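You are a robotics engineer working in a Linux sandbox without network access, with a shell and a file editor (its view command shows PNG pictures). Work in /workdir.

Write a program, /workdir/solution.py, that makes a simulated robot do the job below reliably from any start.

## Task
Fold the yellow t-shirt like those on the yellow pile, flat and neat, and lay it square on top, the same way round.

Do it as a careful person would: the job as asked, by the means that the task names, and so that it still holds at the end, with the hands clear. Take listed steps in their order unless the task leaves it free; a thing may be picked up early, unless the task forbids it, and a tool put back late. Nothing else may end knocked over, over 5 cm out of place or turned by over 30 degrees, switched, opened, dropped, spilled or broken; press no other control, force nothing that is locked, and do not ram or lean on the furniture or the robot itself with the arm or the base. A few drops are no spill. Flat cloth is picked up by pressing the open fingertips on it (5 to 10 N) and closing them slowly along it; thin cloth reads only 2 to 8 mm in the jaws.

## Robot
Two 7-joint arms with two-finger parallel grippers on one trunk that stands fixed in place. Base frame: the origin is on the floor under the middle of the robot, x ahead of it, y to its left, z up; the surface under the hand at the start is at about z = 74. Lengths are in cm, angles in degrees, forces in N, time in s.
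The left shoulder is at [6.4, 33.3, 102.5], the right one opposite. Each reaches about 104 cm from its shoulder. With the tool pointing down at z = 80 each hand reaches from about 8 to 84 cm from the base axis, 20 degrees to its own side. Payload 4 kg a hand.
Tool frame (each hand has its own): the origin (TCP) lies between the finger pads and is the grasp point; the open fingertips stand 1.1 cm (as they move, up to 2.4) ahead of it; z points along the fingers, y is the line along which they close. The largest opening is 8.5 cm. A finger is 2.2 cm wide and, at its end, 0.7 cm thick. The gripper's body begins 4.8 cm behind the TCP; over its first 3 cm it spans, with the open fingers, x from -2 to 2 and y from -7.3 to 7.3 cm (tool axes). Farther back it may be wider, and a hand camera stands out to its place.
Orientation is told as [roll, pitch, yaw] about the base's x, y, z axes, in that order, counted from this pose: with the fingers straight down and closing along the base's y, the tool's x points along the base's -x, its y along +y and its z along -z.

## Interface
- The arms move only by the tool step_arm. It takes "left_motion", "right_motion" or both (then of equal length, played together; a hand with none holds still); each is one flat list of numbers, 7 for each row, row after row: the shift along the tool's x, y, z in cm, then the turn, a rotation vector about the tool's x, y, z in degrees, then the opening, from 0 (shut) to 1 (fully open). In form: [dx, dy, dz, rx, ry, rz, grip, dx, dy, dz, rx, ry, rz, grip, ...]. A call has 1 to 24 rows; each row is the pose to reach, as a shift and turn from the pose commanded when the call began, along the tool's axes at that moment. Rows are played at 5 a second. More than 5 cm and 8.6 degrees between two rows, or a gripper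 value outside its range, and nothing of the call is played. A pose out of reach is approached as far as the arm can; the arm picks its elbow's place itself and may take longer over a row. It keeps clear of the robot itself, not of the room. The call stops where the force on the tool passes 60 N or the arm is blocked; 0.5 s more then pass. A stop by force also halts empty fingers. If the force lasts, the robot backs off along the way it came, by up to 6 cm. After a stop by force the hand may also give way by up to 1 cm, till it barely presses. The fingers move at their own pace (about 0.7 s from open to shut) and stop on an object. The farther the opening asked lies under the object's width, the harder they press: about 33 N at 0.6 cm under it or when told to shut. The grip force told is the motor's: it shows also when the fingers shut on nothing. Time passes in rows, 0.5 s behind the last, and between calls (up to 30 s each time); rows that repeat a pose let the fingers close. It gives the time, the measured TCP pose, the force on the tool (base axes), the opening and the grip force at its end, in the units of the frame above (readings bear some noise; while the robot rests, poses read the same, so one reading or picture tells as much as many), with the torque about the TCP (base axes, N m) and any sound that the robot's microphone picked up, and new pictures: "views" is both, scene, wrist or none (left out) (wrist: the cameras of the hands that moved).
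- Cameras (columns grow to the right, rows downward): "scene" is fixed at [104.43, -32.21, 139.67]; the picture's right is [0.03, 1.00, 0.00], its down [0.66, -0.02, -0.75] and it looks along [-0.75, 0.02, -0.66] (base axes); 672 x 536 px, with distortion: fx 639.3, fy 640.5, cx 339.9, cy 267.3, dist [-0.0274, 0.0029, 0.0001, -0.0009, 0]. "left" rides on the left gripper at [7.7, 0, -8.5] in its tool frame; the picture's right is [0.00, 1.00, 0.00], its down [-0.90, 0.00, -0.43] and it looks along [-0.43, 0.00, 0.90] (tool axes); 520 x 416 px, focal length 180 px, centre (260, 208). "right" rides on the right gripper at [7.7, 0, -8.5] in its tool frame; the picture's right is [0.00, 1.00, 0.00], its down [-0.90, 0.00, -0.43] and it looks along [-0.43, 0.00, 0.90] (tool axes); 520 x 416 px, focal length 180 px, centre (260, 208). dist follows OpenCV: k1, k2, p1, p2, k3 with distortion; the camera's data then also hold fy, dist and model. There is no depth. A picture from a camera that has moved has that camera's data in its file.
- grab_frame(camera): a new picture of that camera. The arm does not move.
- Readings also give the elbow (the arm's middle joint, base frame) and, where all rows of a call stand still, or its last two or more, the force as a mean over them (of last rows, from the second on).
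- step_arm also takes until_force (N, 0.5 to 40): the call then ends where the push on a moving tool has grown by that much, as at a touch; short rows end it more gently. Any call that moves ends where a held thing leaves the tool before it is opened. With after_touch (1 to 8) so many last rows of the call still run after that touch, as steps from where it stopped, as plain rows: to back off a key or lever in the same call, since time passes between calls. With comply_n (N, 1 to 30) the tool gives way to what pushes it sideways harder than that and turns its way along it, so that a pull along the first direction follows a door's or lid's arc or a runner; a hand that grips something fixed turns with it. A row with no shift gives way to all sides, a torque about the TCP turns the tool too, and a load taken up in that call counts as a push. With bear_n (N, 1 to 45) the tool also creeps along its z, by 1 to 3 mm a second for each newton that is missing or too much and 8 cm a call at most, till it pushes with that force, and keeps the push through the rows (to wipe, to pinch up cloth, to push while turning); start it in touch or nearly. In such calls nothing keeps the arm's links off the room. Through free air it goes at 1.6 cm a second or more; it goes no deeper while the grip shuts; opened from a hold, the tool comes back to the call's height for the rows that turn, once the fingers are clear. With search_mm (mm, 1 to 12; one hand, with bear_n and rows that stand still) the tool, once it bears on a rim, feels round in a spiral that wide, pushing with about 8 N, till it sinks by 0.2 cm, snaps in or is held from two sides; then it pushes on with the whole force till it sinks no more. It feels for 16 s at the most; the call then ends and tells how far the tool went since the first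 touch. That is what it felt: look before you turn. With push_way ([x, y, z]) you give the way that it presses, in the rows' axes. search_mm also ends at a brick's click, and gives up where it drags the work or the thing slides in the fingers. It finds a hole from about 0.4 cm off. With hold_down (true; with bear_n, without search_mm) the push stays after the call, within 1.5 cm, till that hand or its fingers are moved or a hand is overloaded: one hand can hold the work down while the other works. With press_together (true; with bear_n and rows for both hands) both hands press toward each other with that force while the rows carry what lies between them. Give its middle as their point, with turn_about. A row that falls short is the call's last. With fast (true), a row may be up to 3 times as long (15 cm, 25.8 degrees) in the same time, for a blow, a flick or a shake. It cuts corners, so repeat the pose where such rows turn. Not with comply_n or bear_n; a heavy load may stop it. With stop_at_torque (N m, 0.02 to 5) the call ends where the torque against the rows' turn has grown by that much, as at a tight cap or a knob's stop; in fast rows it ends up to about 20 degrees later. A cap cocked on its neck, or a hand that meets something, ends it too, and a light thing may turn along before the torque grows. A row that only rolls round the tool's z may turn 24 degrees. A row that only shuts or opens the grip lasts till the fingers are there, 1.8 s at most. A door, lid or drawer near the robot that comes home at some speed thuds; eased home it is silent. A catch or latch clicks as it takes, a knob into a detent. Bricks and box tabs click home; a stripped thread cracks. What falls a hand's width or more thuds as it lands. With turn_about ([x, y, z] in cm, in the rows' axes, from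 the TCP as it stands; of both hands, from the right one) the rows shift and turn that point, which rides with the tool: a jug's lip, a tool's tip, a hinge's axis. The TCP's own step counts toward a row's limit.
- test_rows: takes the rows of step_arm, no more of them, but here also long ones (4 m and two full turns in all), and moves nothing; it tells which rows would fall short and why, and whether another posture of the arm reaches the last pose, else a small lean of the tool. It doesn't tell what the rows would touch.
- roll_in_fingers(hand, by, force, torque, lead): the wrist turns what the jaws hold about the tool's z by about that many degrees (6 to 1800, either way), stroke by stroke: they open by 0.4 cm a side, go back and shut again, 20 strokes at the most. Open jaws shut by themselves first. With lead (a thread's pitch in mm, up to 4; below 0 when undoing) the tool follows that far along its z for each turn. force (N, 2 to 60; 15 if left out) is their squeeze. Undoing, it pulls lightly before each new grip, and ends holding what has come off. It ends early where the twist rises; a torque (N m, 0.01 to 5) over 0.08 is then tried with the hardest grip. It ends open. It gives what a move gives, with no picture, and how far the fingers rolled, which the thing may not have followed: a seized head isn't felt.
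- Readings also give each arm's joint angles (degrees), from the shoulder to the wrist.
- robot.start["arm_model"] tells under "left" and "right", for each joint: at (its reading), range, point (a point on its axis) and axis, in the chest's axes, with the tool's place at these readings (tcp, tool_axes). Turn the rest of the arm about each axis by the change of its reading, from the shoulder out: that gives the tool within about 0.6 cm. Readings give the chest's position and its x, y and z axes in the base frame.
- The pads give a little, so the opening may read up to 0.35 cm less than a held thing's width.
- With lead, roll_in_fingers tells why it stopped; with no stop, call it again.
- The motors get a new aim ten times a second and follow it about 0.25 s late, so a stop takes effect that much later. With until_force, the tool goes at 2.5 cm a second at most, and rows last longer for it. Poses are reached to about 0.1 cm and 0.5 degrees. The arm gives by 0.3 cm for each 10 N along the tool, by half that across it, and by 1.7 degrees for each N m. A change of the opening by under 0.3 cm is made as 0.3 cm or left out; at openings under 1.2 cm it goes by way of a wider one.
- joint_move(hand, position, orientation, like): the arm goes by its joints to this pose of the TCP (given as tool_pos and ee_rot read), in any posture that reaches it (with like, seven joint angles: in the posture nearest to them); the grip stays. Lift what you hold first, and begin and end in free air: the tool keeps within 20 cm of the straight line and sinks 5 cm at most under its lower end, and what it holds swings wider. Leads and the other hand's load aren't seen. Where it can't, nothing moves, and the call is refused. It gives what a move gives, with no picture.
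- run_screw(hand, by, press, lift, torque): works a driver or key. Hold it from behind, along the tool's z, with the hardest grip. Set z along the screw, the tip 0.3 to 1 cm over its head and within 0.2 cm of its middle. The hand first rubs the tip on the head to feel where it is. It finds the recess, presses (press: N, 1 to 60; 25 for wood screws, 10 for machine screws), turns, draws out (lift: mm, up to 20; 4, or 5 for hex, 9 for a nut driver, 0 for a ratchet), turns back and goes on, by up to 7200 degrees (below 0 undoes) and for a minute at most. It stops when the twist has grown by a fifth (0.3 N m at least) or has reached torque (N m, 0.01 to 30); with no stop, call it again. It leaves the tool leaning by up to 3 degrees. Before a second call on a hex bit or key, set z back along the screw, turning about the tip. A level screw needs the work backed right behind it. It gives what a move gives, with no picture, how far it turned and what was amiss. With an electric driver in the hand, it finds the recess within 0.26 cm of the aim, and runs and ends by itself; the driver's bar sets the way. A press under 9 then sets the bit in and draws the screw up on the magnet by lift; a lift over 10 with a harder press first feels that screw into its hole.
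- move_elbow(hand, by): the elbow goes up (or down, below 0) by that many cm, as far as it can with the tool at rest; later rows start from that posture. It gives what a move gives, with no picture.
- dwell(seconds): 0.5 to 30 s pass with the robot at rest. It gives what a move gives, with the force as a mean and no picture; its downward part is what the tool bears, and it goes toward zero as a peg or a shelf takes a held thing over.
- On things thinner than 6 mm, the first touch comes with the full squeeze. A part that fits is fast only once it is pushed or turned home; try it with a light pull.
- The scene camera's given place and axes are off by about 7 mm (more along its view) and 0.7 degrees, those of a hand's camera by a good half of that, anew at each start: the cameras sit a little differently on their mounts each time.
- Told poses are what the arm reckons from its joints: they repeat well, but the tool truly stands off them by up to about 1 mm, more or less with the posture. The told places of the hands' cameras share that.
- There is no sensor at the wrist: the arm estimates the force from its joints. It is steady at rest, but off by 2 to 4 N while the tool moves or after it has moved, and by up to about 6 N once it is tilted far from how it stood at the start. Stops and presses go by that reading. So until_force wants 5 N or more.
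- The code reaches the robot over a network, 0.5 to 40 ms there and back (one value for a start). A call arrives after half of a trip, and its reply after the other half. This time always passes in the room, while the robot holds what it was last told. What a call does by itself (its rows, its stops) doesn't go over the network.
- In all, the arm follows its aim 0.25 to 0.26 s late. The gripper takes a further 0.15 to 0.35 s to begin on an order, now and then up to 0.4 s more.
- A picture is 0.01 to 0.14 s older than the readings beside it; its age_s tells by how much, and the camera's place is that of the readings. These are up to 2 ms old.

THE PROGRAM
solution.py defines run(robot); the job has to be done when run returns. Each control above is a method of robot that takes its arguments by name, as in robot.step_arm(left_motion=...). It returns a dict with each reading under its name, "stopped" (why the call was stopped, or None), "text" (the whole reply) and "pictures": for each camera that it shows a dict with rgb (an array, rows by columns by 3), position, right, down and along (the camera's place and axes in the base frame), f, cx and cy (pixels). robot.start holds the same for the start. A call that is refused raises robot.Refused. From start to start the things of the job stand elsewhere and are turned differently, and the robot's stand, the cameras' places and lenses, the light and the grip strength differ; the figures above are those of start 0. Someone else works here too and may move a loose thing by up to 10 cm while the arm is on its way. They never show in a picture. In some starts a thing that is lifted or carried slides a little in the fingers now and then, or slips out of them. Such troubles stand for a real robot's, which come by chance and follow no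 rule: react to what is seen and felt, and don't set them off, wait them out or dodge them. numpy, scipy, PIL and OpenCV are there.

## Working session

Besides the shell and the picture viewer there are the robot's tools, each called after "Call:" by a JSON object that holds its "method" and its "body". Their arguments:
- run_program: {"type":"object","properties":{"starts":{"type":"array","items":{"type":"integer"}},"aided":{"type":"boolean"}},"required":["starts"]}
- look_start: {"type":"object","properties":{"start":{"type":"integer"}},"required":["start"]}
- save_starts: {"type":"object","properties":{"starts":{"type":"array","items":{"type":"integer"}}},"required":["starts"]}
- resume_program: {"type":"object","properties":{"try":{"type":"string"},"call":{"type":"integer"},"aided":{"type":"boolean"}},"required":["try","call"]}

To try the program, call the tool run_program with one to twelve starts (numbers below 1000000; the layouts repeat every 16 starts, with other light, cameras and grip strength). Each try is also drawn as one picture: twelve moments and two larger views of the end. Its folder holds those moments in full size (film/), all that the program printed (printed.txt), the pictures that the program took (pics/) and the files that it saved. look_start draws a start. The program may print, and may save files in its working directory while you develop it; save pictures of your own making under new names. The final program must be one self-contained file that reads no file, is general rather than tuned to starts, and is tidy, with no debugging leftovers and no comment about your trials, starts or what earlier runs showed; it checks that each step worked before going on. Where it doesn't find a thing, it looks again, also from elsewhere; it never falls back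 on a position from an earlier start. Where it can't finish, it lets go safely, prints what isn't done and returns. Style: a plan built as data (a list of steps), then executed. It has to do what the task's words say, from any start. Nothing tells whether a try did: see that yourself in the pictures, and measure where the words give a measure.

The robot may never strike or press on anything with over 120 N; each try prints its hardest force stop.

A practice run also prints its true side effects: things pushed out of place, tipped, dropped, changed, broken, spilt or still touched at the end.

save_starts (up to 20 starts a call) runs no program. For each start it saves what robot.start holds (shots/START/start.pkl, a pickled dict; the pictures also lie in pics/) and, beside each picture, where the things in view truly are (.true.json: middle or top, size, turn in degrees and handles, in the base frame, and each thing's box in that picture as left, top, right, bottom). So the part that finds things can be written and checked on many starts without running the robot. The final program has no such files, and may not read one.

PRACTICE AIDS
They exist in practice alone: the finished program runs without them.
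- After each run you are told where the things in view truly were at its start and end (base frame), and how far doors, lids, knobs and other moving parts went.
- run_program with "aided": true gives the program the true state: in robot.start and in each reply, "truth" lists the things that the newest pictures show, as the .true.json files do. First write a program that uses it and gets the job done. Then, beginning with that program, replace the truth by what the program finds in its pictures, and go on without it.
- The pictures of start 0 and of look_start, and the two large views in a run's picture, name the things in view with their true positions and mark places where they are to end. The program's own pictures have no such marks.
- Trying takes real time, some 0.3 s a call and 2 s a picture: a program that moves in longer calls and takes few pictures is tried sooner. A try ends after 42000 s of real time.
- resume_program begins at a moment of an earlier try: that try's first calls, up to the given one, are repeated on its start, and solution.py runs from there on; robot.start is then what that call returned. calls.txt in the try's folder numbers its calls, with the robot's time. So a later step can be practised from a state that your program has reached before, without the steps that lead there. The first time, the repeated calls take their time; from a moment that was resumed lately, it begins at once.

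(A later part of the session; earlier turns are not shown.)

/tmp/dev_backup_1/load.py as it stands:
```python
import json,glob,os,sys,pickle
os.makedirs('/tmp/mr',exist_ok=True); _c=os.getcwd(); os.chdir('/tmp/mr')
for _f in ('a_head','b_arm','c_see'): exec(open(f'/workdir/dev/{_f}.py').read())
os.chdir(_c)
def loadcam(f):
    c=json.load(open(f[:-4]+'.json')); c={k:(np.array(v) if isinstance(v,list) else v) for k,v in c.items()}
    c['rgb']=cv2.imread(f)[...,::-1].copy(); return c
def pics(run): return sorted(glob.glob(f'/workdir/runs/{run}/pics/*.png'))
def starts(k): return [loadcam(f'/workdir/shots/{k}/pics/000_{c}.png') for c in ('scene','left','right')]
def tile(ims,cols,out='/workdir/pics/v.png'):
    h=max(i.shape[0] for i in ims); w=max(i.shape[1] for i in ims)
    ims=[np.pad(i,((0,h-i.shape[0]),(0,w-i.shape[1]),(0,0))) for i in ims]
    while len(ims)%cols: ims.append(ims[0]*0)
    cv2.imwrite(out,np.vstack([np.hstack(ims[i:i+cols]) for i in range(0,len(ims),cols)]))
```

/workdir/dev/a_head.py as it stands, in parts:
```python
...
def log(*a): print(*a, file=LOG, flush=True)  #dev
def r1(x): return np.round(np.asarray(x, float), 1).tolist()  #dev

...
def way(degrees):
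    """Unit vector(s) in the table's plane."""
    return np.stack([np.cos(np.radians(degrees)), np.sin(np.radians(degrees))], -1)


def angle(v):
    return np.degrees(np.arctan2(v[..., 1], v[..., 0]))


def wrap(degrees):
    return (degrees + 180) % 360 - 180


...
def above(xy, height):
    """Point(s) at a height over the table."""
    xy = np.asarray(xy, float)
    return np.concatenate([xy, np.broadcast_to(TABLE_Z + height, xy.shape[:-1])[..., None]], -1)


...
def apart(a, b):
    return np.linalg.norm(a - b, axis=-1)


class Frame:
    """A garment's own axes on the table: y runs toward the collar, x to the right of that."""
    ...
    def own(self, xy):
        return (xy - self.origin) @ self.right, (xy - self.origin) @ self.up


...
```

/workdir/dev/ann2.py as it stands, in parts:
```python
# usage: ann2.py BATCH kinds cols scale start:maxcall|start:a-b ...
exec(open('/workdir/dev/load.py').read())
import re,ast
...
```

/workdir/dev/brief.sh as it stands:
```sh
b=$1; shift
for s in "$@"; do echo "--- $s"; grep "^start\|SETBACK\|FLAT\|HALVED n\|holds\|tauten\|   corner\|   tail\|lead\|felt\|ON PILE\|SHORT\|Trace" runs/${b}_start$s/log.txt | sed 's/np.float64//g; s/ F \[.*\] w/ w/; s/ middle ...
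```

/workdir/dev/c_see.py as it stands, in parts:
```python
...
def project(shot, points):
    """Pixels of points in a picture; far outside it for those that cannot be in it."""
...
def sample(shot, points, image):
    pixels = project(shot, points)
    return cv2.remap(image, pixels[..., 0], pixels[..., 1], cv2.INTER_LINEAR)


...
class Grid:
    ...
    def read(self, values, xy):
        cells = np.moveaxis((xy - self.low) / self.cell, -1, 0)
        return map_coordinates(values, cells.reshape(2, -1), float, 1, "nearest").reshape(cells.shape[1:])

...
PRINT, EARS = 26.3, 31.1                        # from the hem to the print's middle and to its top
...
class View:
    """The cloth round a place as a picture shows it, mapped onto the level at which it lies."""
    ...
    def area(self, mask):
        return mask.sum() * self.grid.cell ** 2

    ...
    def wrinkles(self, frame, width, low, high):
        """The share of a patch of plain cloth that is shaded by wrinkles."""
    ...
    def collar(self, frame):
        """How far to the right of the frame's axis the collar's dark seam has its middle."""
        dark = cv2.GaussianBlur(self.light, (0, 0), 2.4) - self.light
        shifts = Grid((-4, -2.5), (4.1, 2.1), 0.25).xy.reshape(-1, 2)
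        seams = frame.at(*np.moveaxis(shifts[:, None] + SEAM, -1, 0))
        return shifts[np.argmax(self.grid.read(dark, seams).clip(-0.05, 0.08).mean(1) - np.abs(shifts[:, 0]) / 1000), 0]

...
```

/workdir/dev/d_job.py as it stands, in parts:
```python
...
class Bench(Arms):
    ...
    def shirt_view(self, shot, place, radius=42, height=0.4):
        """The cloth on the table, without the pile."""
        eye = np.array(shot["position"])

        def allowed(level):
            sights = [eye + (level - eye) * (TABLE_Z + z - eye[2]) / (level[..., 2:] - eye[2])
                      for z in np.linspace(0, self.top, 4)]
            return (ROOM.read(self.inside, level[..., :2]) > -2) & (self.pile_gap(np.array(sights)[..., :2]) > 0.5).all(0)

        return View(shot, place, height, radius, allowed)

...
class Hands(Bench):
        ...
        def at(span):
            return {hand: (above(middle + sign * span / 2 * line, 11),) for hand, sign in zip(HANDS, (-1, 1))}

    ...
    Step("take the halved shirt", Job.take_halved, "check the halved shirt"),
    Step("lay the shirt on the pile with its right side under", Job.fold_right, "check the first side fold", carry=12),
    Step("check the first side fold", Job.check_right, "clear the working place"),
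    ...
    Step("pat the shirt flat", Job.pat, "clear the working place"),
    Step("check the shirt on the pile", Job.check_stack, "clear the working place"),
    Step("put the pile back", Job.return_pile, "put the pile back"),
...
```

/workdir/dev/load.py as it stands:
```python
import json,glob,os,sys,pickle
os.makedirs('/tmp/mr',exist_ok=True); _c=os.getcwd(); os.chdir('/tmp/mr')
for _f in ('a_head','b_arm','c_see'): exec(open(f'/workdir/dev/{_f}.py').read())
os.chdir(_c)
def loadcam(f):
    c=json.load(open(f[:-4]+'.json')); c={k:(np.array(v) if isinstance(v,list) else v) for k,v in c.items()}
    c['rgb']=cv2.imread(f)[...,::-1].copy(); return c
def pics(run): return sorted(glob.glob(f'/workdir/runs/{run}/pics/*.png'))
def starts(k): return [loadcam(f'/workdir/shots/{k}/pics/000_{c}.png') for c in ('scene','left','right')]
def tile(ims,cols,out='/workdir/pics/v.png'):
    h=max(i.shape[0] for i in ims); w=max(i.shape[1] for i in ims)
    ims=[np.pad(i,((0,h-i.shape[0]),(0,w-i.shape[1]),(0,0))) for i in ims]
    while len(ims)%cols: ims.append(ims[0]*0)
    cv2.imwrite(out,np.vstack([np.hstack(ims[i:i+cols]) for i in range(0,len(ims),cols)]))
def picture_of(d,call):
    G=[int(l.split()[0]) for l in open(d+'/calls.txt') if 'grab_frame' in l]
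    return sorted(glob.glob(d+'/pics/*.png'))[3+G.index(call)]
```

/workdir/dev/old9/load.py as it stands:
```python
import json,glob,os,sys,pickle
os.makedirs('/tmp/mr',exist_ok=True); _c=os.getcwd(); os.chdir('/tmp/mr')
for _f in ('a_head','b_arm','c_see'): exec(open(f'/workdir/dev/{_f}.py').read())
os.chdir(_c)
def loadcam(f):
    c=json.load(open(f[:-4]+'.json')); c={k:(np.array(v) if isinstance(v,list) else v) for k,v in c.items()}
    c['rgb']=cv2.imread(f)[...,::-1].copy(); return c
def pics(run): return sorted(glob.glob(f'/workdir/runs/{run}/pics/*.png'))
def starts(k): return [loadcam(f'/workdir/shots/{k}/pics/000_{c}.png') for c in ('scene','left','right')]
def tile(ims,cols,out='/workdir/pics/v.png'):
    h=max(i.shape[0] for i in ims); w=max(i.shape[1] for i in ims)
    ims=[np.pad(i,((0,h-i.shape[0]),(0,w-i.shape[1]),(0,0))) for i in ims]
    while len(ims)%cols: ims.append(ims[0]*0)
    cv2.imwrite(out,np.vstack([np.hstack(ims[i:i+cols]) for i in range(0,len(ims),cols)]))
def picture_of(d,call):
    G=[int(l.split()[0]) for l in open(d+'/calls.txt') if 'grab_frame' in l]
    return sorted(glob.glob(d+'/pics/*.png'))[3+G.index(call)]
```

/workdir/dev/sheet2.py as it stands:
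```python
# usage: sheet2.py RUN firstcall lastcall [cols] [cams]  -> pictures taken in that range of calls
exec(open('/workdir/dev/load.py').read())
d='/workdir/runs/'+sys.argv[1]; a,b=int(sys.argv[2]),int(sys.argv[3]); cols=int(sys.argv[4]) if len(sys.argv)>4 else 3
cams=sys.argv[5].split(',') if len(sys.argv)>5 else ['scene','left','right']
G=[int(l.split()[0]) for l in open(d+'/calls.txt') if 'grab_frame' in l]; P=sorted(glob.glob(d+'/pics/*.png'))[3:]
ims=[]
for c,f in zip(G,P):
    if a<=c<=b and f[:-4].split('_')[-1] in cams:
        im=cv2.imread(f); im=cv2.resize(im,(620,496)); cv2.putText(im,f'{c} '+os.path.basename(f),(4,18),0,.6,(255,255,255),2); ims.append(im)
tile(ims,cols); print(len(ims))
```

View /workdir/runs/014_start54/film.png

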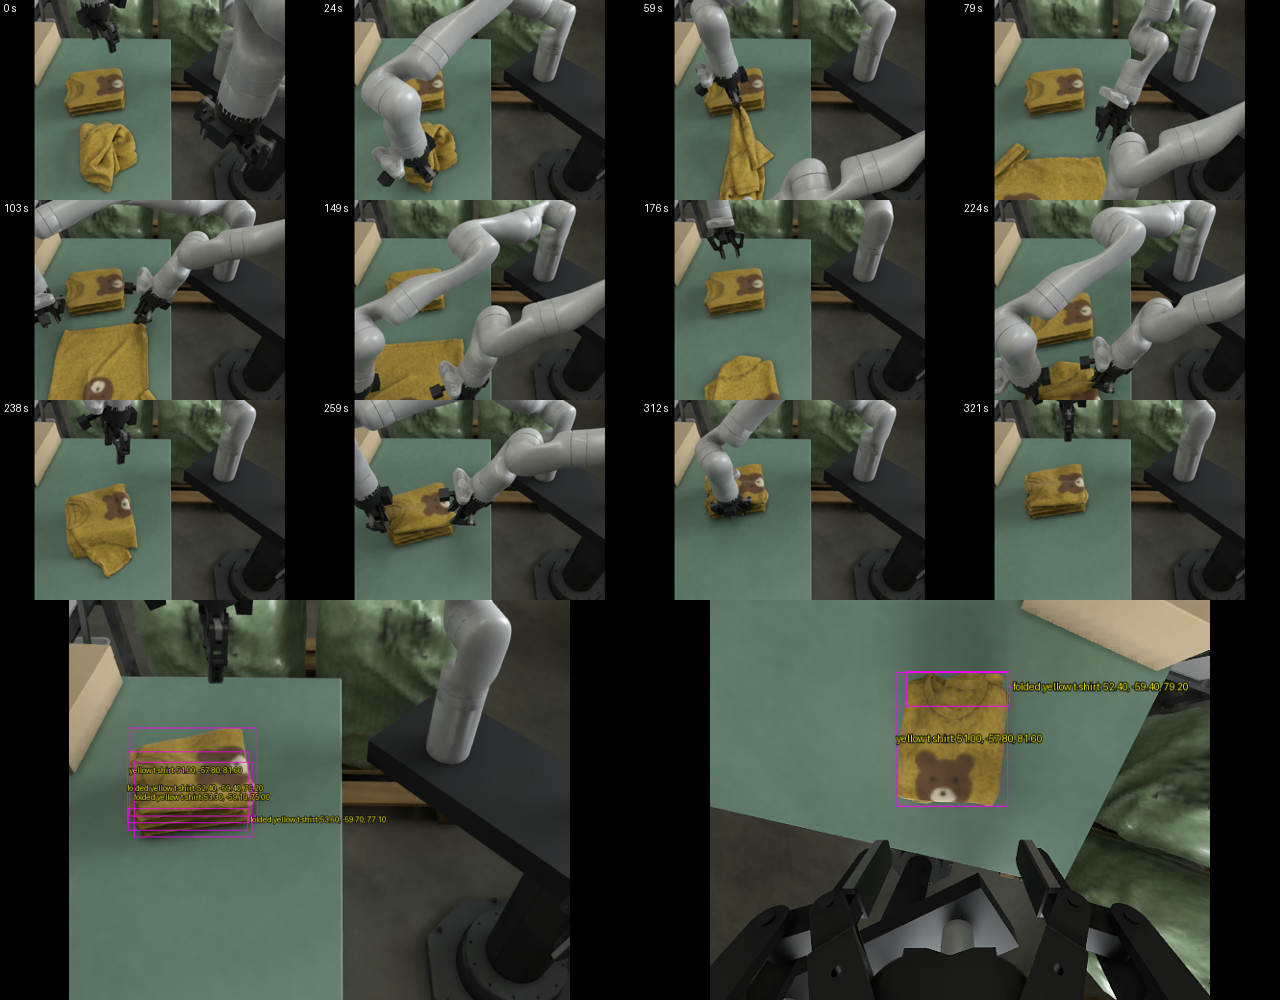

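```bash
cd /workdir; cat > dev/onpile.py <<'E'
exec(open('/workdir/dev/load.py').read())
import re,ast
ims=[]; B=sys.argv[1]; sc=float(sys.argv[2]); which=[int(c) for c in sys.argv[3]]
for k in sys.argv[4:]:
    d=f'/workdir/runs/{B}_start{k}'; L=open(d+'/log.txt').read().replace('np.float64','').split('\n')
    G=[int(l.split()[0]) for l in open(d+'/calls.txt') if 'grab_frame' in l and 'right' in l]
    steps=[(re.match(r'== (.*) t=',l).group(1),int(l.split()[-1])) for l in L if l.startswith('== ')]
    piles=[(int(re.match(r'\[(\d+)',l).group(1)),l) for l in L if re.match(r'\[\d+\] t=\S+ pile',l)]
    c0=[c for s,c in steps if s.startswith('check the first')][-1]; c1=[c for s,c in steps if s.startswith('pat')][-1]; c2=[c for s,c in steps if s.startswith('check the shirt on')][-1]
    pl=[l for c,l in piles if c<c0][-1]
    m=re.search(r'pile (\[.*?\]) (\S+) .* size (\[.*?\]) misfit \S+ top (\S+) truth (.*)',pl); est=Frame(np.array(eval(m[1])),way(float(m[2]))); half=np.array(eval(m[3]))/2+(0.45,0.6); top=float(m[4])
    tr=eval(m[5]); t=max(tr,key=lambda q:q[0][2]); true=Frame(np.array(t[0][:2]),way(t[1]))
    print(k,'estimate in true frame',r1(true.own(est.origin)),round(wrap(angle(est.up)-angle(true.up)),1),'half',r1(half))
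    for j,(c,h) in enumerate(((c0,1.2),(c1,2.5),(c2,2.5))):
        if j not in which: continue
        g=[x for x in G if x>c][0]; shot=loadcam(picture_of(d,g))
        v=View(shot,est.origin,top+h,22,lambda level: apart(level[...,:2],est.origin)<21)
        x,y=est.own(v.grid.xy[v.print]); rx,ry=est.own(v.rim); sh=Frame(est.at(x.mean(),y.max()-EARS),est.up); col=v.collar(sh)
        print(f'   {j} x {r1([rx.min(),rx.max()])} y {r1([ry.min(),ry.max()])} print x {x.mean():.1f} ears {y.max():.1f} collar {x.mean()+col:.1f} area {v.area(v.print):.0f} wrinkles {v.wrinkles(est,16,-10,6):.2f} overhang {(np.abs(est.own(v.rim)).max(1)-half).max():.1f}')
        X,Y=np.meshgrid(np.arange(-22,16,1/sc),np.arange(17,-17,-1/sc)); im=sample(shot,above(true.at(X,Y),top+h),shot['rgb'])[...,::-1].copy()
        px=lambda a,b:(int((a+22)*sc),int((17-b)*sc))
        cv2.rectangle(im,px(-9.45,11.45),px(9.45,-11.45),(255,0,255),1); cv2.putText(im,f'{k} {j}',(3,14),0,.5,(255,255,255),1); ims.append(im)
tile(ims,min(len(ims),int(1900/(38*sc))//len(which)*len(which)))
E
python3 dev/onpile.py 014 8 012 48 49 50 51 54 56 57 58 61
```

```text
48 estimate in true frame [-0.2, 0.5] 0.5 half [9.2, 11.6]Traceback (most recent call last):
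  File "/workdir/dev/onpile.py", line 16, in <module>
    g=[x for x in G if x>c][0]; shot=loadcam(picture_of(d,g))
      ~~~~~~~~~~~~~~~~~~~~~^^^
IndexError: list index out of range
```

View /workdir/pics/v.png

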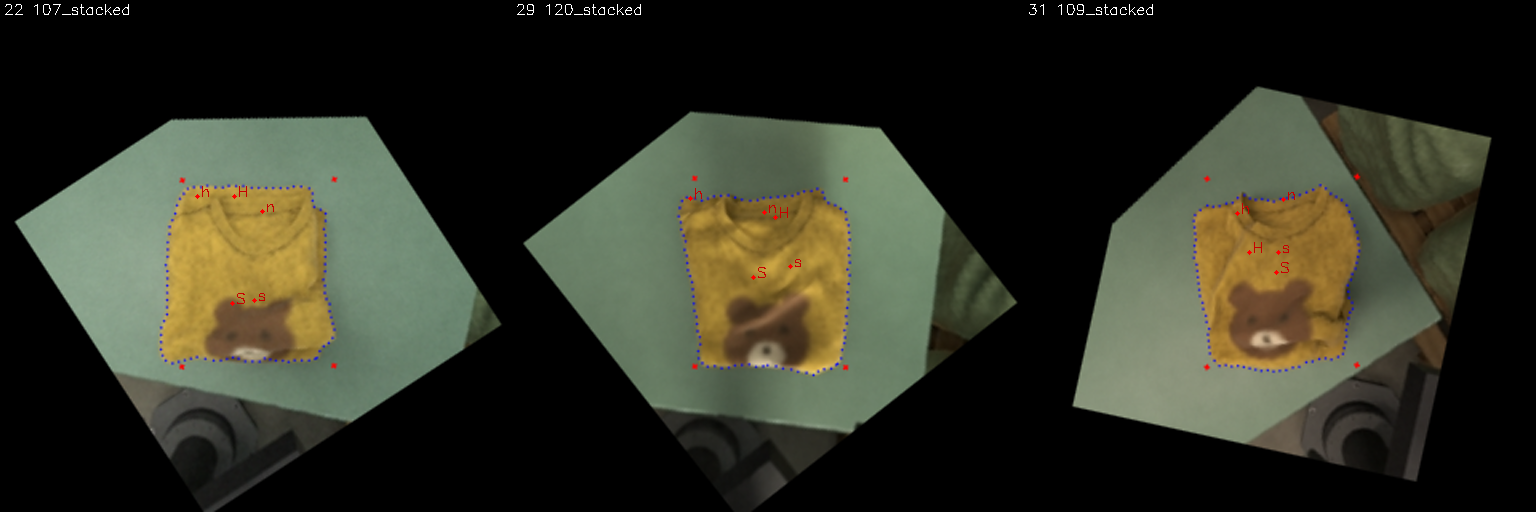

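```bash
cd /workdir; sed -i "s/ if 'grab_frame' in l and 'right' in l\]/ if 'grab_frame' in l]; G=[g for g in G if 'right' in picture_of(d,g)[-12:]]/" dev/onpile.py; python3 dev/onpile.py 014 8 012 48 49 50 51 54 56 57 58 61
```

```text
48 estimate in true frame [-0.2, 0.5] 0.5 half [9.2, 11.6]
   0 x [-16.2, 9.6] y [-12.0, 10.5] print x 0.7 ears -2.2 collar 1.7 area 86 wrinkles 0.26 overhang 7.0
   1 x [-8.2, 8.8] y [-12.3, 9.9] print x -0.0 ears -2.2 collar 0.5 area 84 wrinkles 0.29 overhang 0.7
   2 x [-8.2, 9.0] y [-12.0, 9.6] print x -0.9 ears -2.0 collar 0.6 area 56 wrinkles 0.36 overhang 0.4
49 estimate in true frame [0.4, 0.6] 1.4 half [9.4, 11.6]
   0 x [-16.3, 10.7] y [-12.5, 10.3] print x 1.3 ears -1.7 collar 1.3 area 89 wrinkles 0.03 overhang 6.9
   1 x [-8.0, 10.1] y [-13.8, 10.2] print x 0.1 ears -2.1 collar -0.2 area 91 wrinkles 0.19 overhang 2.2
   2 x [-8.0, 10.1] y [-13.8, 10.3] print x 0.3 ears -1.9 collar 0.5 area 82 wrinkles 0.25 overhang 2.2
50 estimate in true frame [0.2, 0.6] 0.1 half [9.4, 11.6]
   0 x [-16.3, 11.3] y [-12.0, 10.9] print x 1.0 ears -2.7 collar 1.3 area 76 wrinkles 0.17 overhang 6.9
   1 x [-8.6, 10.7] y [-11.5, 11.0] print x 0.5 ears -2.5 collar 0.2 area 74 wrinkles 0.23 overhang 1.3
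   2 x [-8.7, 10.8] y [-11.4, 11.1] print x 0.2 ears -2.4 collar 0.2 area 70 wrinkles 0.26 overhang 1.4
51 estimate in true frame [-0.0, 0.3] 1.5 half [9.4, 11.6]
   0 x [-16.6, 10.2] y [-12.6, 10.3] print x 1.0 ears -2.0 collar 1.0 area 85 wrinkles 0.09 overhang 7.3
   1 x [-7.9, 9.5] y [-12.2, 10.3] print x 0.0 ears -1.8 collar -0.2 area 86 wrinkles 0.12 overhang 0.6
   2 x [-7.9, 9.5] y [-12.2, 10.3] print x 0.2 ears -1.6 collar 0.2 area 81 wrinkles 0.15 overhang 0.6
54 estimate in true frame [-0.6, -0.3] 1.1 half [9.5, 11.8]
   0 x [-17.8, 10.2] y [-11.9, 10.9] print x 0.6 ears -2.3 collar 0.3 area 82 wrinkles 0.21 overhang 8.3
   1 x [-8.4, 10.7] y [-12.3, 11.1] print x 0.4 ears -2.0 collar -0.3 area 85 wrinkles 0.17 overhang 1.2
   2 x [-8.3, 10.7] y [-12.1, 11.0] print x 0.3 ears -2.0 collar -0.7 area 83 wrinkles 0.32 overhang 1.2
56 estimate in true frame [-0.5, 0.6] 1.0 half [9.6, 11.9]
   0 x [-17.5, 11.9] y [-12.5, 9.9] print x 1.0 ears -2.2 collar 1.7 area 92 wrinkles 0.09 overhang 7.9
   1 x [-8.2, 11.0] y [-14.1, 10.1] print x -0.1 ears -2.6 collar 0.6 area 77 wrinkles 0.18 overhang 2.2
   2 x [-8.0, 11.2] y [-13.9, 10.1] print x -0.4 ears -2.6 collar 1.1 area 77 wrinkles 0.19 overhang 2.0
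57 estimate in true frame [0.0, 0.4] 0.8 half [9.2, 11.5]
   0 x [-16.9, 10.0] y [-10.7, 10.9] print x 0.2 ears -1.8 collar 1.2 area 80 wrinkles 0.12 overhang 7.7
   1 x [-8.1, 9.4] y [-10.4, 10.4] print x -0.8 ears -1.8 collar -0.3 area 77 wrinkles 0.12 overhang 0.2
   2 x [-8.1, 9.5] y [-10.4, 10.3] print x -0.8 ears -1.8 collar -0.3 area 76 wrinkles 0.16 overhang 0.2
58 estimate in true frame [-0.6, 0.7] 0.9 half [9.4, 11.6]
   0 x [-16.2, 9.1] y [-11.2, 11.8] print x 0.6 ears -1.2 collar 1.1 area 88 wrinkles 0.10 overhang 6.8
   1 x [-9.2, 8.5] y [-10.8, 10.9] print x -0.9 ears -1.3 collar 0.3 area 84 wrinkles 0.12 overhang -0.2
   2 x [-9.2, 8.5] y [-10.8, 10.7] print x -0.8 ears -1.3 collar 0.5 area 83 wrinkles 0.10 overhang -0.2
61 estimate in true frame [-0.0, 0.4] 1.2 half [9.4, 11.8]
   0 x [-17.6, 9.9] y [-11.4, 11.0] print x 0.7 ears -1.6 collar 1.5 area 90 wrinkles 0.05 overhang 8.1
   1 x [-7.9, 9.5] y [-11.8, 10.7] print x -0.4 ears -1.7 collar -0.7 area 86 wrinkles 0.08 overhang 0.1
   2 x [-7.9, 9.9] y [-11.7, 10.6] print x 0.1 ears -1.5 collar -0.2 area 85 wrinkles 0.20 overhang 0.5
```

View /workdir/pics/v.png

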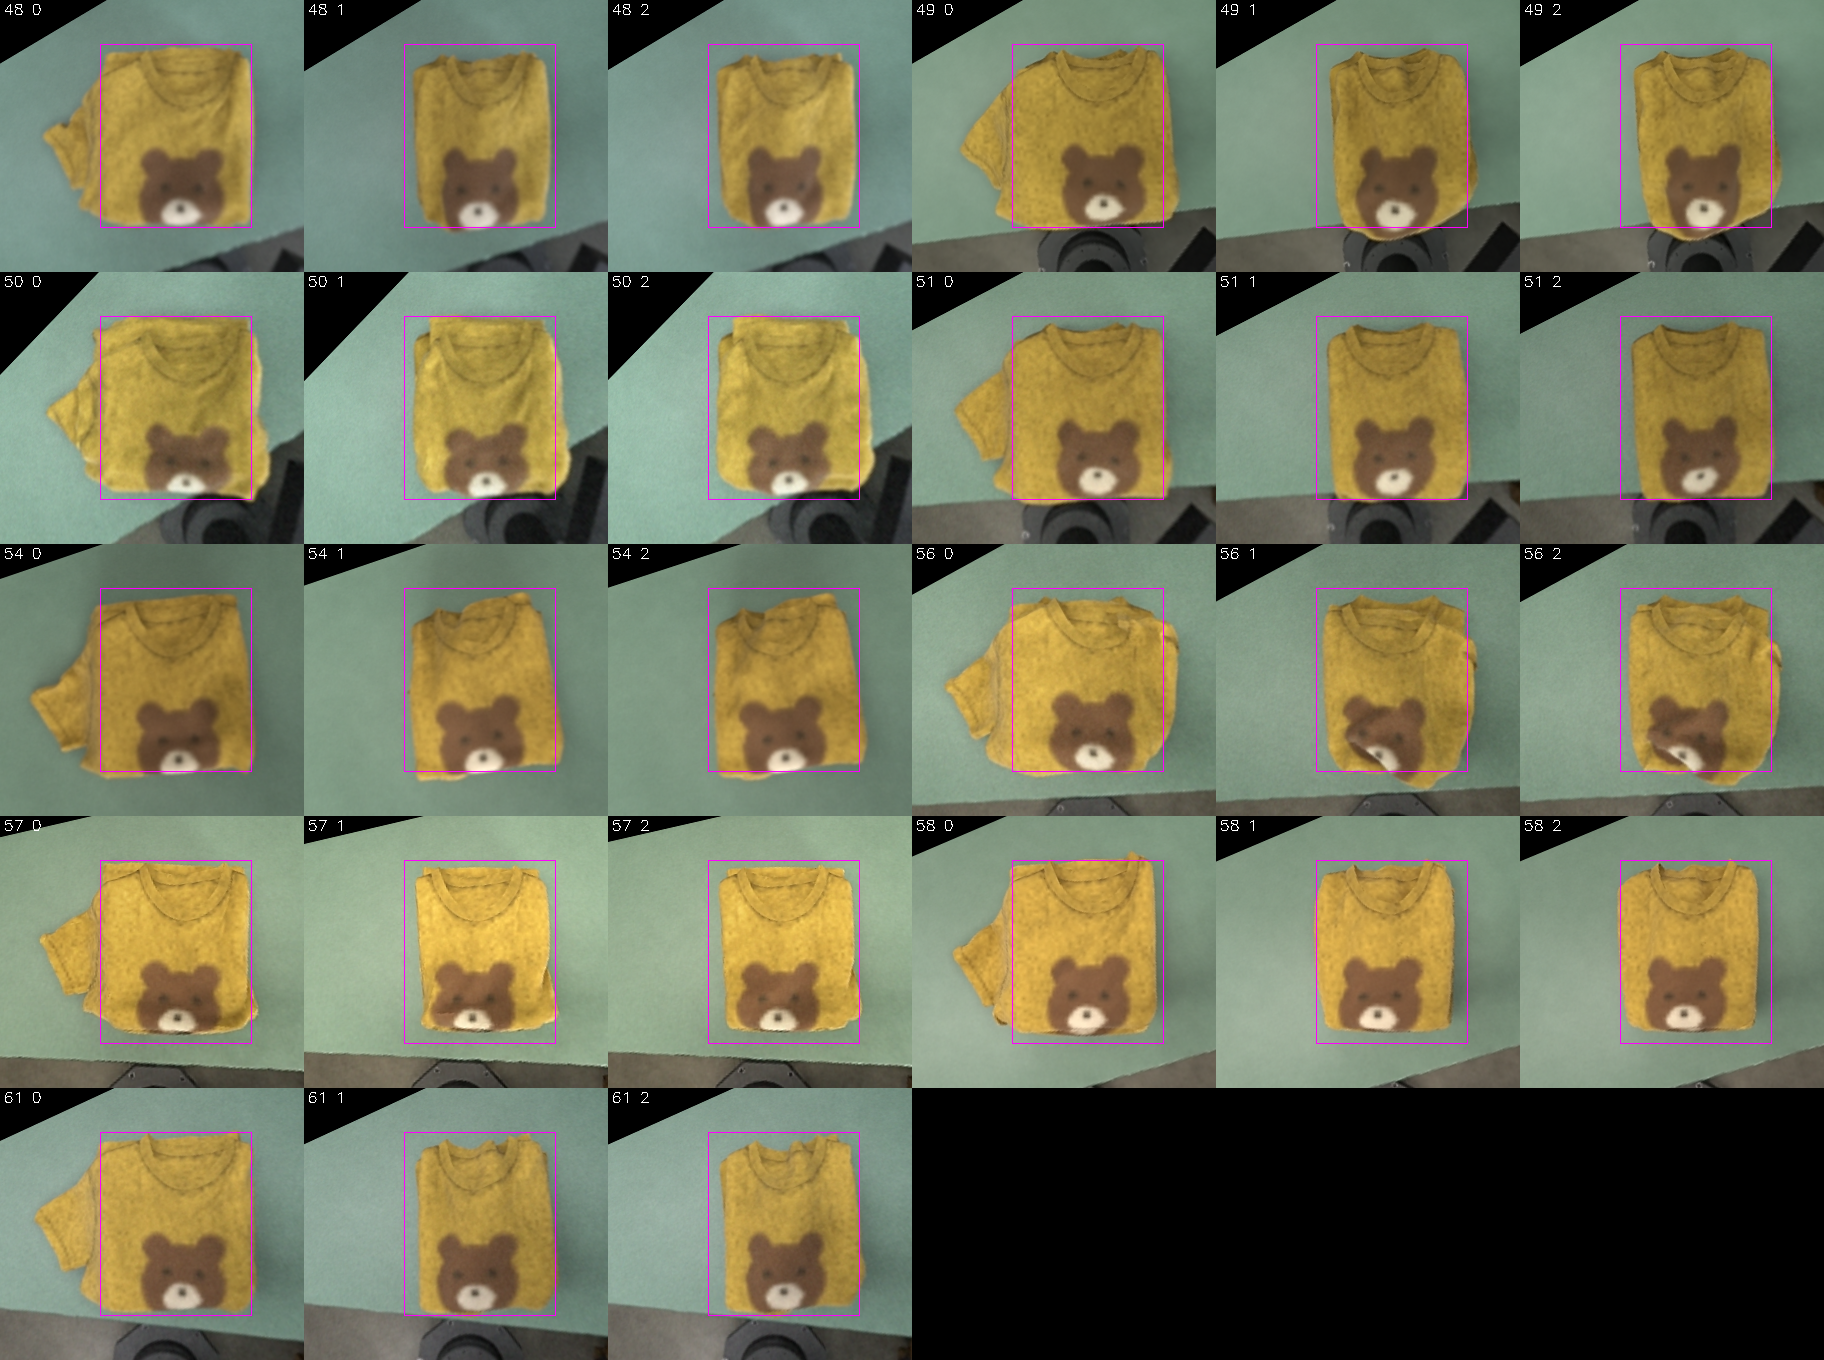

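```bash
cd /workdir; cat > dev/side.py <<'E'
exec(open('/workdir/dev/load.py').read())
import re
ims=[]; B=sys.argv[1]
for k in sys.argv[2:]:
    d=f'/workdir/runs/{B}_start{k}'; L=open(d+'/log.txt').read().replace('np.float64','').split('\n')
    A=[int(l.split()[0]) for l in open(d+'/calls.txt') if 'grab_frame' in l]; G=[g for g in A if 'scene' in picture_of(d,g)[-12:]]
    steps=[(re.match(r'== (.*) t=',l).group(1),int(l.split()[-1])) for l in L if l.startswith('== ')]
    piles=[(int(re.match(r'\[(\d+)',l).group(1)),l) for l in L if re.match(r'\[\d+\] t=\S+ pile',l)]
    c0=[c for s,c in steps if s.startswith('check the first')][-1]; c2=[c for s,c in steps if s.startswith('check the shirt on')][-1]
    pl=[l for c,l in piles if c<c0][-1]; o=np.array(eval(re.search(r'pile (\[.*?\])',pl)[1]))
    for g in ([x for x in G if x>c0][0],[x for x in G if x>c2][0]):
        shot=loadcam(picture_of(d,g)); p=project(shot,above(o,5)); dist=apart(above(o,5),shot['position']); r=20/dist*shot['f']; s=230/r
        im=cv2.warpAffine(shot['rgb'][...,::-1],np.array([[s,0,230-s*p[0]],[0,s,180-s*p[1]]]),(460,360),flags=cv2.INTER_CUBIC); cv2.putText(im,f'{k} {g}',(3,14),0,.5,(255,255,255),1); ims.append(im)
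tile(ims,4)
E
python3 dev/side.py 014 48 49 50 51 54 56 57 58 61
```

```text
(no output)
```

View /workdir/pics/v.png

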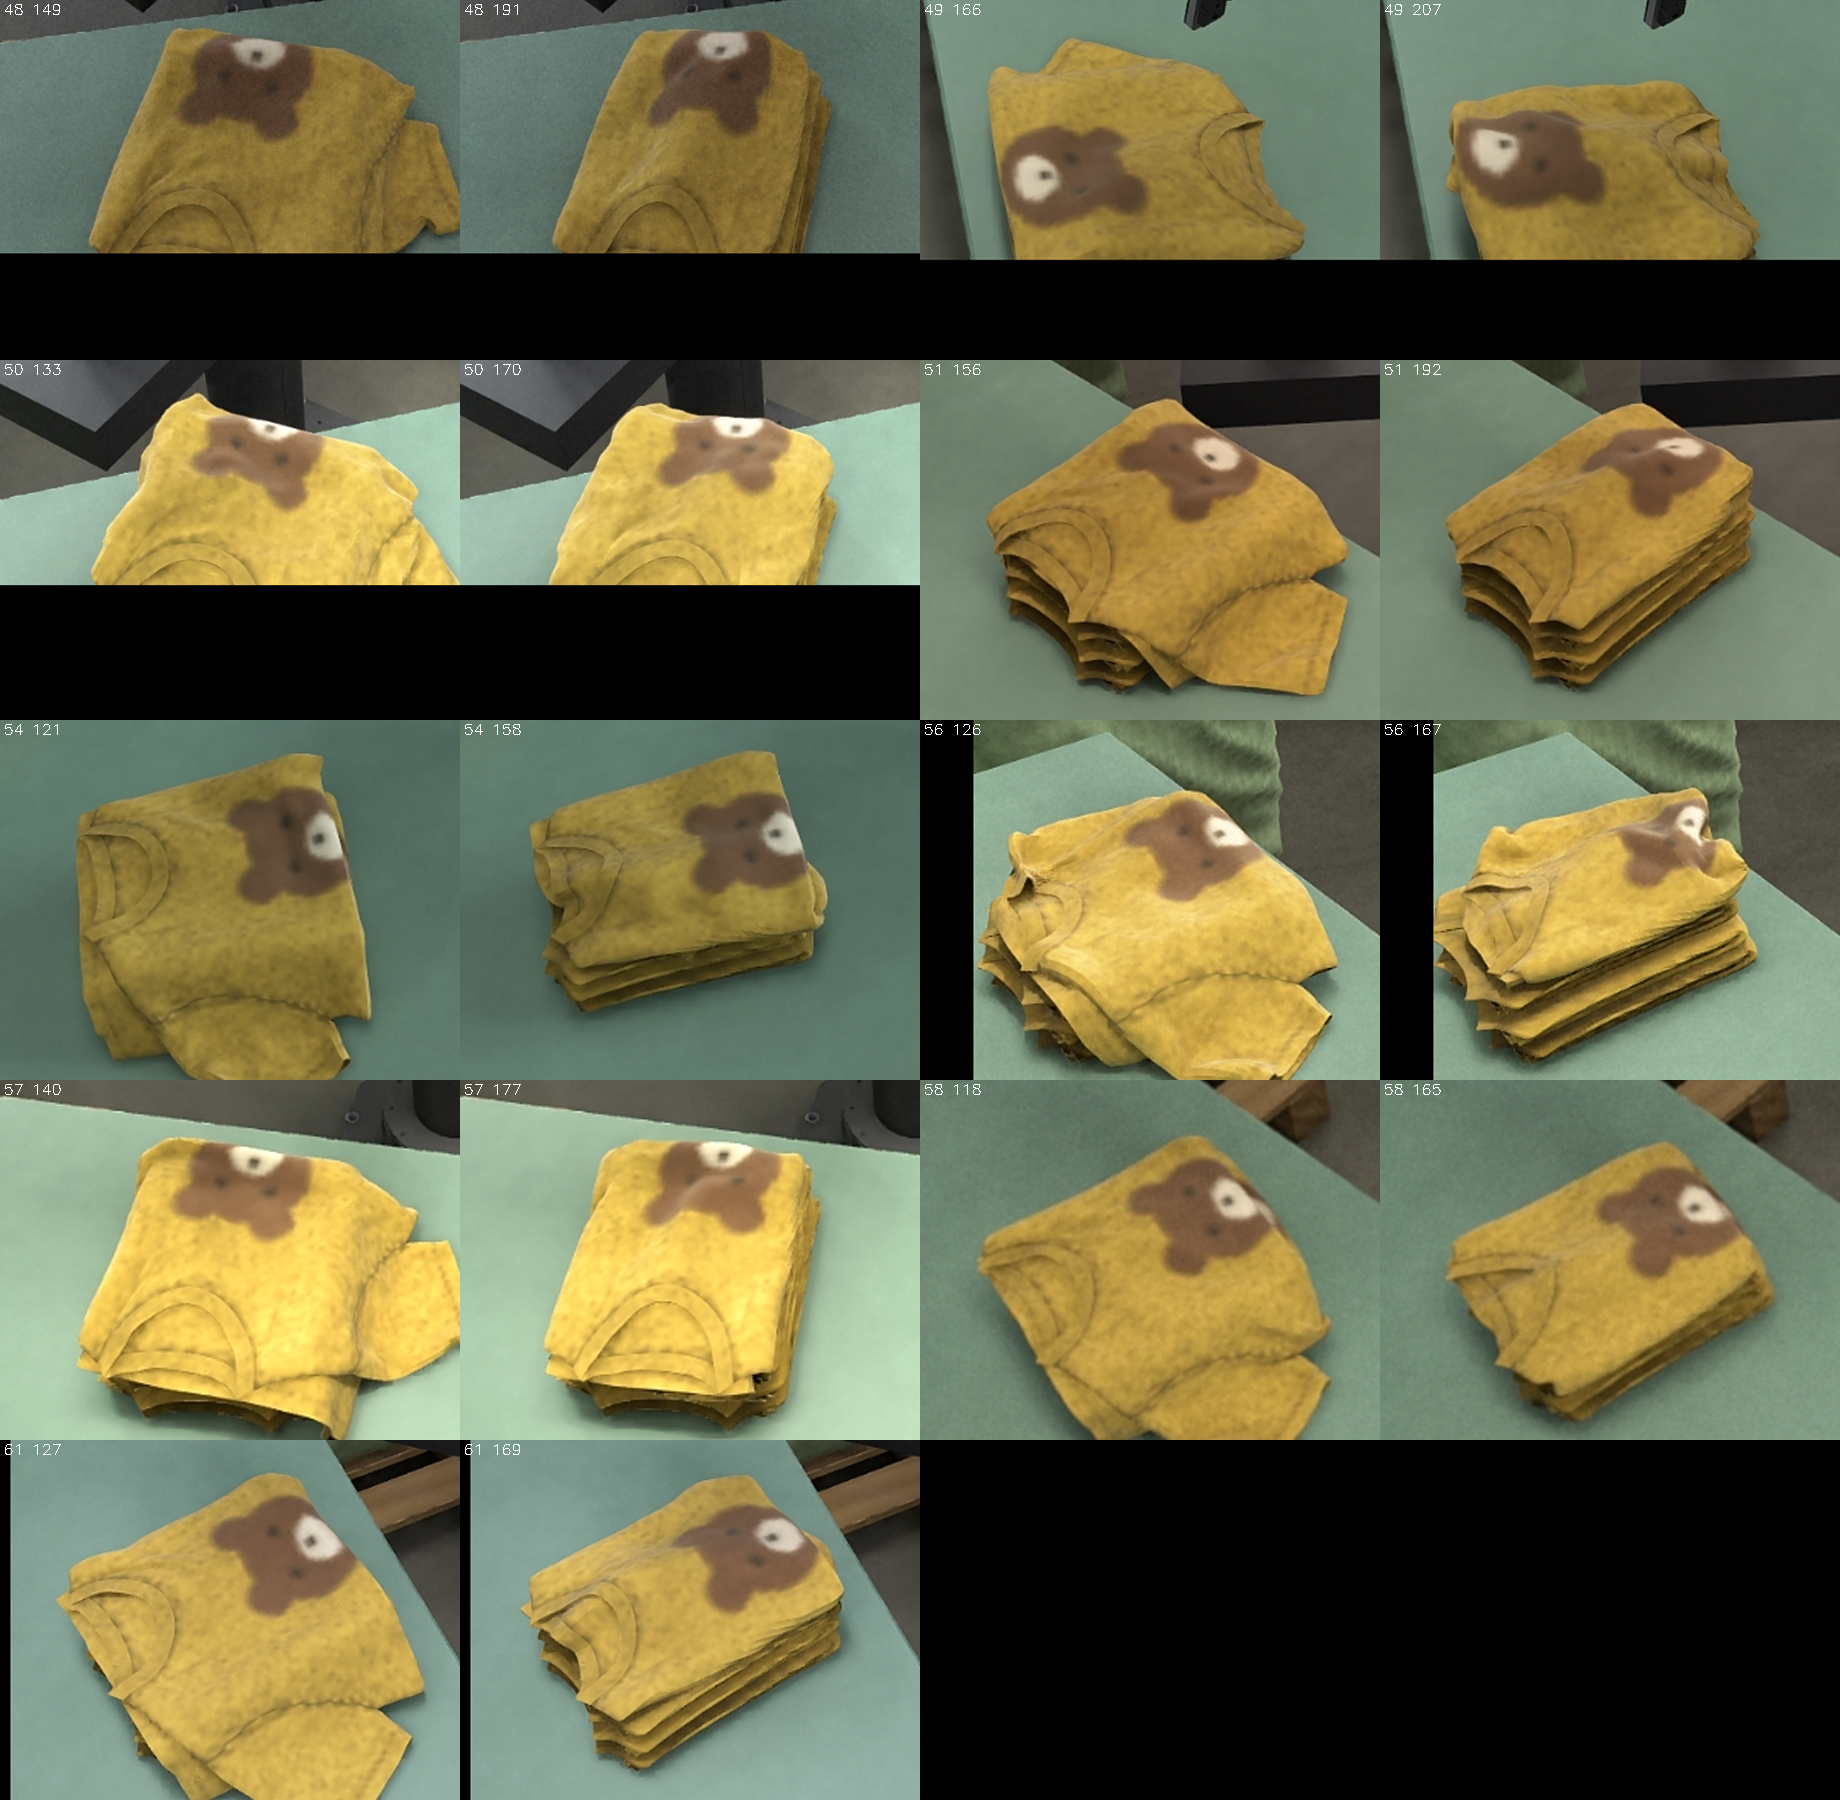

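```bash
cd /workdir; for s in 49 56 58; do echo "--- $s"; sed -n '/== take the halved/,/== pat/p' runs/014_start$s/log.txt | sed 's/np.float64//g' | grep -v "truth\|HALVED" | awk '/laid/{n=3} n>0{n--; next} {print}' | cut -c1-150; done; python3 dev/sheet2.py 014_start56 105 145 4
```

```text
--- 49
== take the halved shirt t=293.1 call 140
   pinch left at [59.7, -25.4, 75.1] head -47 lean 30 shift 0.4 touch (-0.4, 2.3) F -0.8 5.0 width 0.2 t=308.3
   pinch right at [74.5, -35.6, 74.6] head -35 lean 0 shift 0.1 touch (-0.27, 1.3) F 0.2 5.7 width 0.6 t=308.3
   pinch left at [60.1, -25.6, 75.1] head -47 lean 30 shift 0.4 touch (-0.31, 0.5) F -0.9 5.2 width 0.32 t=316.8
== lay the shirt on the pile with its right side under t=316.8 call 153
   held at [[7.6, 23.6], [8.1, 40.8]] middle 32.6
[157] on pile t=320.8 
    l: [53.3, -28.6, 103.7] head -62 lean 40 roll 0 F[2.9, -2.8, -0.6] w0.32 q[43, 39, -13, 63, 0, 40, 12] 
    r: [64.1, -42.0, 103.8] head -50 lean 0 roll -0 F[0.7, 0.4, 0.0] w0.6 q[-8, 41, 3, 45, -2, 95, -40]
[161] on pile t=325.0 
    l: [32.3, -45.8, 82.9] head -62 lean 29 roll 15 F[2.5, -2.2, -1.0] w0.32 q[64, 61, -11, 52, -2, 35, -7] 
    r: [43.3, -59.1, 82.1] head -50 lean -12 roll 0 F[1.5, 0.9, 0.4] w0.6 q[-36, 41, 3, 88, -5, 63, -10]
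== check the first side fold t=328.1 call 163
== fold the left side under t=330.6 call 166
   pinch left at [42.4, -36.2, 80.9] head -51 lean 30 shift 1.5 touch (0.16, 3.7) F 0.1 5.9 width 0.2 t=344.2
   pinch right at [53.8, -50.0, 80.4] head -51 lean -0 shift 1.5 touch (0.15, 2.0) F -1.2 5.6 width 0.29 t=344.2
   pinch left at [42.0, -36.5, 80.9] head -50 lean 30 shift 1.5 touch (0.1, 2.7) F 0.1 6.2 width 0.29 t=352.8
   held at [[-4.9, -10.1], [-5.4, 7.9]]
[180] on pile t=356.1 
    l: [31.8, -44.8, 93.6] head -62 lean 29 roll 15 F[1.2, -2.7, -1.0] w0.29 q[62, 54, -15, 49, 2, 46, -11] 
    r: [43.2, -58.8, 93.6] head -52 lean -2 roll 0 F[0.7, 0.7, 0.1] w0.29 q[-35, 25, 0, 90, -1, 66, -17]
[184] on pile t=358.5 
    l: [41.7, -36.8, 82.3] head -52 lean 30 roll 0 F[2.1, -3.1, 0.5] w0.29 q[66, 55, 1, 64, 11, 32, -21] 
    r: [53.2, -50.5, 81.9] head -52 lean -2 roll -0 F[0.1, -0.7, -0.1] w0.29 q[-22, 40, 0, 89, -1, 53, -30]
== pat the shirt flat t=361.0 call 186
--- 56
== take the halved shirt t=217.1 call 105
   pinch left at [59.2, 33.1, 75.2] head -30 lean 36 shift 0.0 touch (-0.49, 3.1) F 1.8 10.8 width 0.28 t=232.2
   pinch right at [74.0, 25.4, 75.2] head 41 lean 32 shift 1.9 touch (-0.2, 2.4) F 0.1 5.4 width 0.32 t=232.2
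== lay the shirt on the pile with its right side under t=232.2 call 113
   held at [[7.7, 24.9], [6.9, 39.6]] middle 34.3
[117] on pile t=236.4 
    l: [59.1, 16.5, 104.0] head -6 lean 30 roll -0 F[-0.7, 0.8, 0.7] w0.28 q[26, 13, 5, 96, 10, 41, -21] 
    r: [73.9, 16.3, 104.0] head 65 lean 48 roll -15 F[3.5, -2.8, 0.3] w0.32 q[13, 59, -33, 35, -14, 57, 40]
[121] on pile t=240.6 
    l: [58.2, -10.2, 82.7] head -6 lean 50 roll -0 F[-0.6, 0.2, 0.7] w0.28 q[84, 56, 46, 99, 49, 6, -107] 
    r: [72.9, -10.8, 82.0] head 65 lean 2 roll 0 F[-0.4, -0.8, 2.0] w0.32 q[15, 67, -11, 31, 9, 81, 44]
== check the first side fold t=242.8 call 123
== fold the left side under t=246.3 call 126
   pinch left at [60.0, 3.2, 81.2] head 0 lean 40 shift 1.9 touch (-0.05, 4.7) F 1.7 8.5 width 0.28 t=261.3
   pinch right at [77.2, 2.6, 80.9] head -2 lean 18 shift 1.9 touch (-0.1, 2.5) F 0.5 4.2 width 0.24 t=261.3
   pinch right at [77.2, 2.1, 80.9] head -2 lean 18 shift 1.9 touch (-0.03, 1.4) F 0.4 5.1 width 0.28 t=273.0
   held at [[-4.6, -8.2], [-4.0, 9.0]]
[140] on pile t=275.6 
    l: [59.5, -10.6, 93.7] head -9 lean 40 roll -0 F[-1.5, 0.6, 1.1] w0.28 q[60, 37, 15, 86, 33, 31, -66] 
    r: [76.6, -11.1, 94.0] head -0 lean 10 roll -15 F[1.2, -1.1, 1.0] w0.28 q[10, 56, -6, 35, -7, 76, -14]
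[144] on pile t=278.2 
    l: [60.0, 2.4, 82.7] head 2 lean 50 roll 0 F[0.0, -1.7, 2.0] w0.28 q[84, 59, 58, 113, 41, -8, -103] 
    r: [77.1, 1.9, 82.3] head -0 lean 18 roll -0 F[0.2, -1.6, -1.4] w0.28 q[31, 67, 6, 31, 4, 66, -31]
== pat the shirt flat t=281.1 call 146
--- 58
== take the halved shirt t=198.1 call 95
   pinch left at [56.8, 9.0, 75.3] head -39 lean 38 shift 0.2 touch (-0.3, 0.6) F 0.3 7.7 width 0.28 t=215.5
   pinch right at [71.6, -1.0, 74.7] head -34 lean 8 shift 0.1 touch (-0.15, 1.3) F -0.2 5.3 width 0.53 t=215.5
== lay the shirt on the pile with its right side under t=215.5 call 103
   held at [[7.6, 23.9], [8.6, 41.6]] middle 32.8
[107] on pile t=219.0 
    l: [67.1, -3.7, 104.1] head -19 lean 38 roll 15 F[0.5, -1.4, 0.8] w0.28 q[25, 28, -5, 83, -5, 28, -11] 
    r: [84.2, -8.3, 104.2] head -15 lean 19 roll -30 F[1.5, -0.8, -1.0] w0.47 q[22, 51, 33, 38, -47, 65, -18]
[111] on pile t=223.0 
    l: [60.0, -29.7, 83.0] head -20 lean 50 roll -0 F[0.7, -1.3, 0.4] w0.28 q[80, 66, 44, 67, -6, 18, -48] 
    r: [77.3, -34.3, 82.3] head -14 lean 10 roll -0 F[-0.1, 0.1, -1.2] w0.47 q[14, 61, 39, 51, -36, 67, 2]
== check the first side fold t=225.9 call 113
   swing right [29, 30, 40, 72, -22, 74, 16] -> [7.0, 27.4, 0.0, 71.6, 0.0, 70.9, 0.2]
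     done [7, 28, 0, 71, 0, 71, 1] 230.7 None
   swing left [9, 23, 45, 78, -19, 74, 16] -> [-19.5, 19.5, 0.0, 77.0, 0.0, 71.5, 0.2]
     done [-19, 20, 1, 76, 0, 72, 0] 234.1 None
== fold the left side under t=234.1 call 118
   pinch left at [63.5, -16.2, 81.5] head -11 lean 40 shift 1.5 touch (-0.16, 1.2) F 0.3 5.9 width 0.2 t=248.4
   pinch right at [80.8, -20.9, 80.9] head -15 lean 11 shift 1.5 touch (0.01, 1.4) F -1.5 3.9 width 0.4 t=248.4
   pinch left at [63.4, -16.7, 81.5] head -11 lean 40 shift 1.5 touch (-0.19, 2.4) F 0.2 6.5 width 0.25 t=260.3
   pinch left at [63.2, -17.2, 81.5] head -11 lean 40 shift 1.5 touch (-0.27, 2.2) F -0.3 7.3 width 0.33 t=272.7
   held at [[-4.4, -9.0], [-5.4, 8.7]]
[137] on pile t=275.1 
    l: [61.1, -25.7, 92.1] head -27 lean 40 roll -0 F[0.4, -1.3, 0.0] w0.33 q[51, 50, -6, 64, 38, 35, -52] 
    r: [78.3, -30.4, 91.9] head -18 lean 6 roll -15 F[1.4, 0.1, -1.3] w0.4 q[-4, 57, -2, 37, -12, 77, -14]
[141] on pile t=277.3 
    l: [63.4, -17.2, 83.0] head -14 lean 50 roll 0 F[-0.4, -0.9, 1.4] w0.33 q[73, 57, 36, 86, 44, 7, -89] 
    r: [80.6, -21.7, 82.5] head -19 lean 12 roll -0 F[0.5, -0.8, -0.7] w0.4 q[13, 65, 8, 34, -2, 70, -29]
== pat the shirt flat t=279.7 call 143
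18
```

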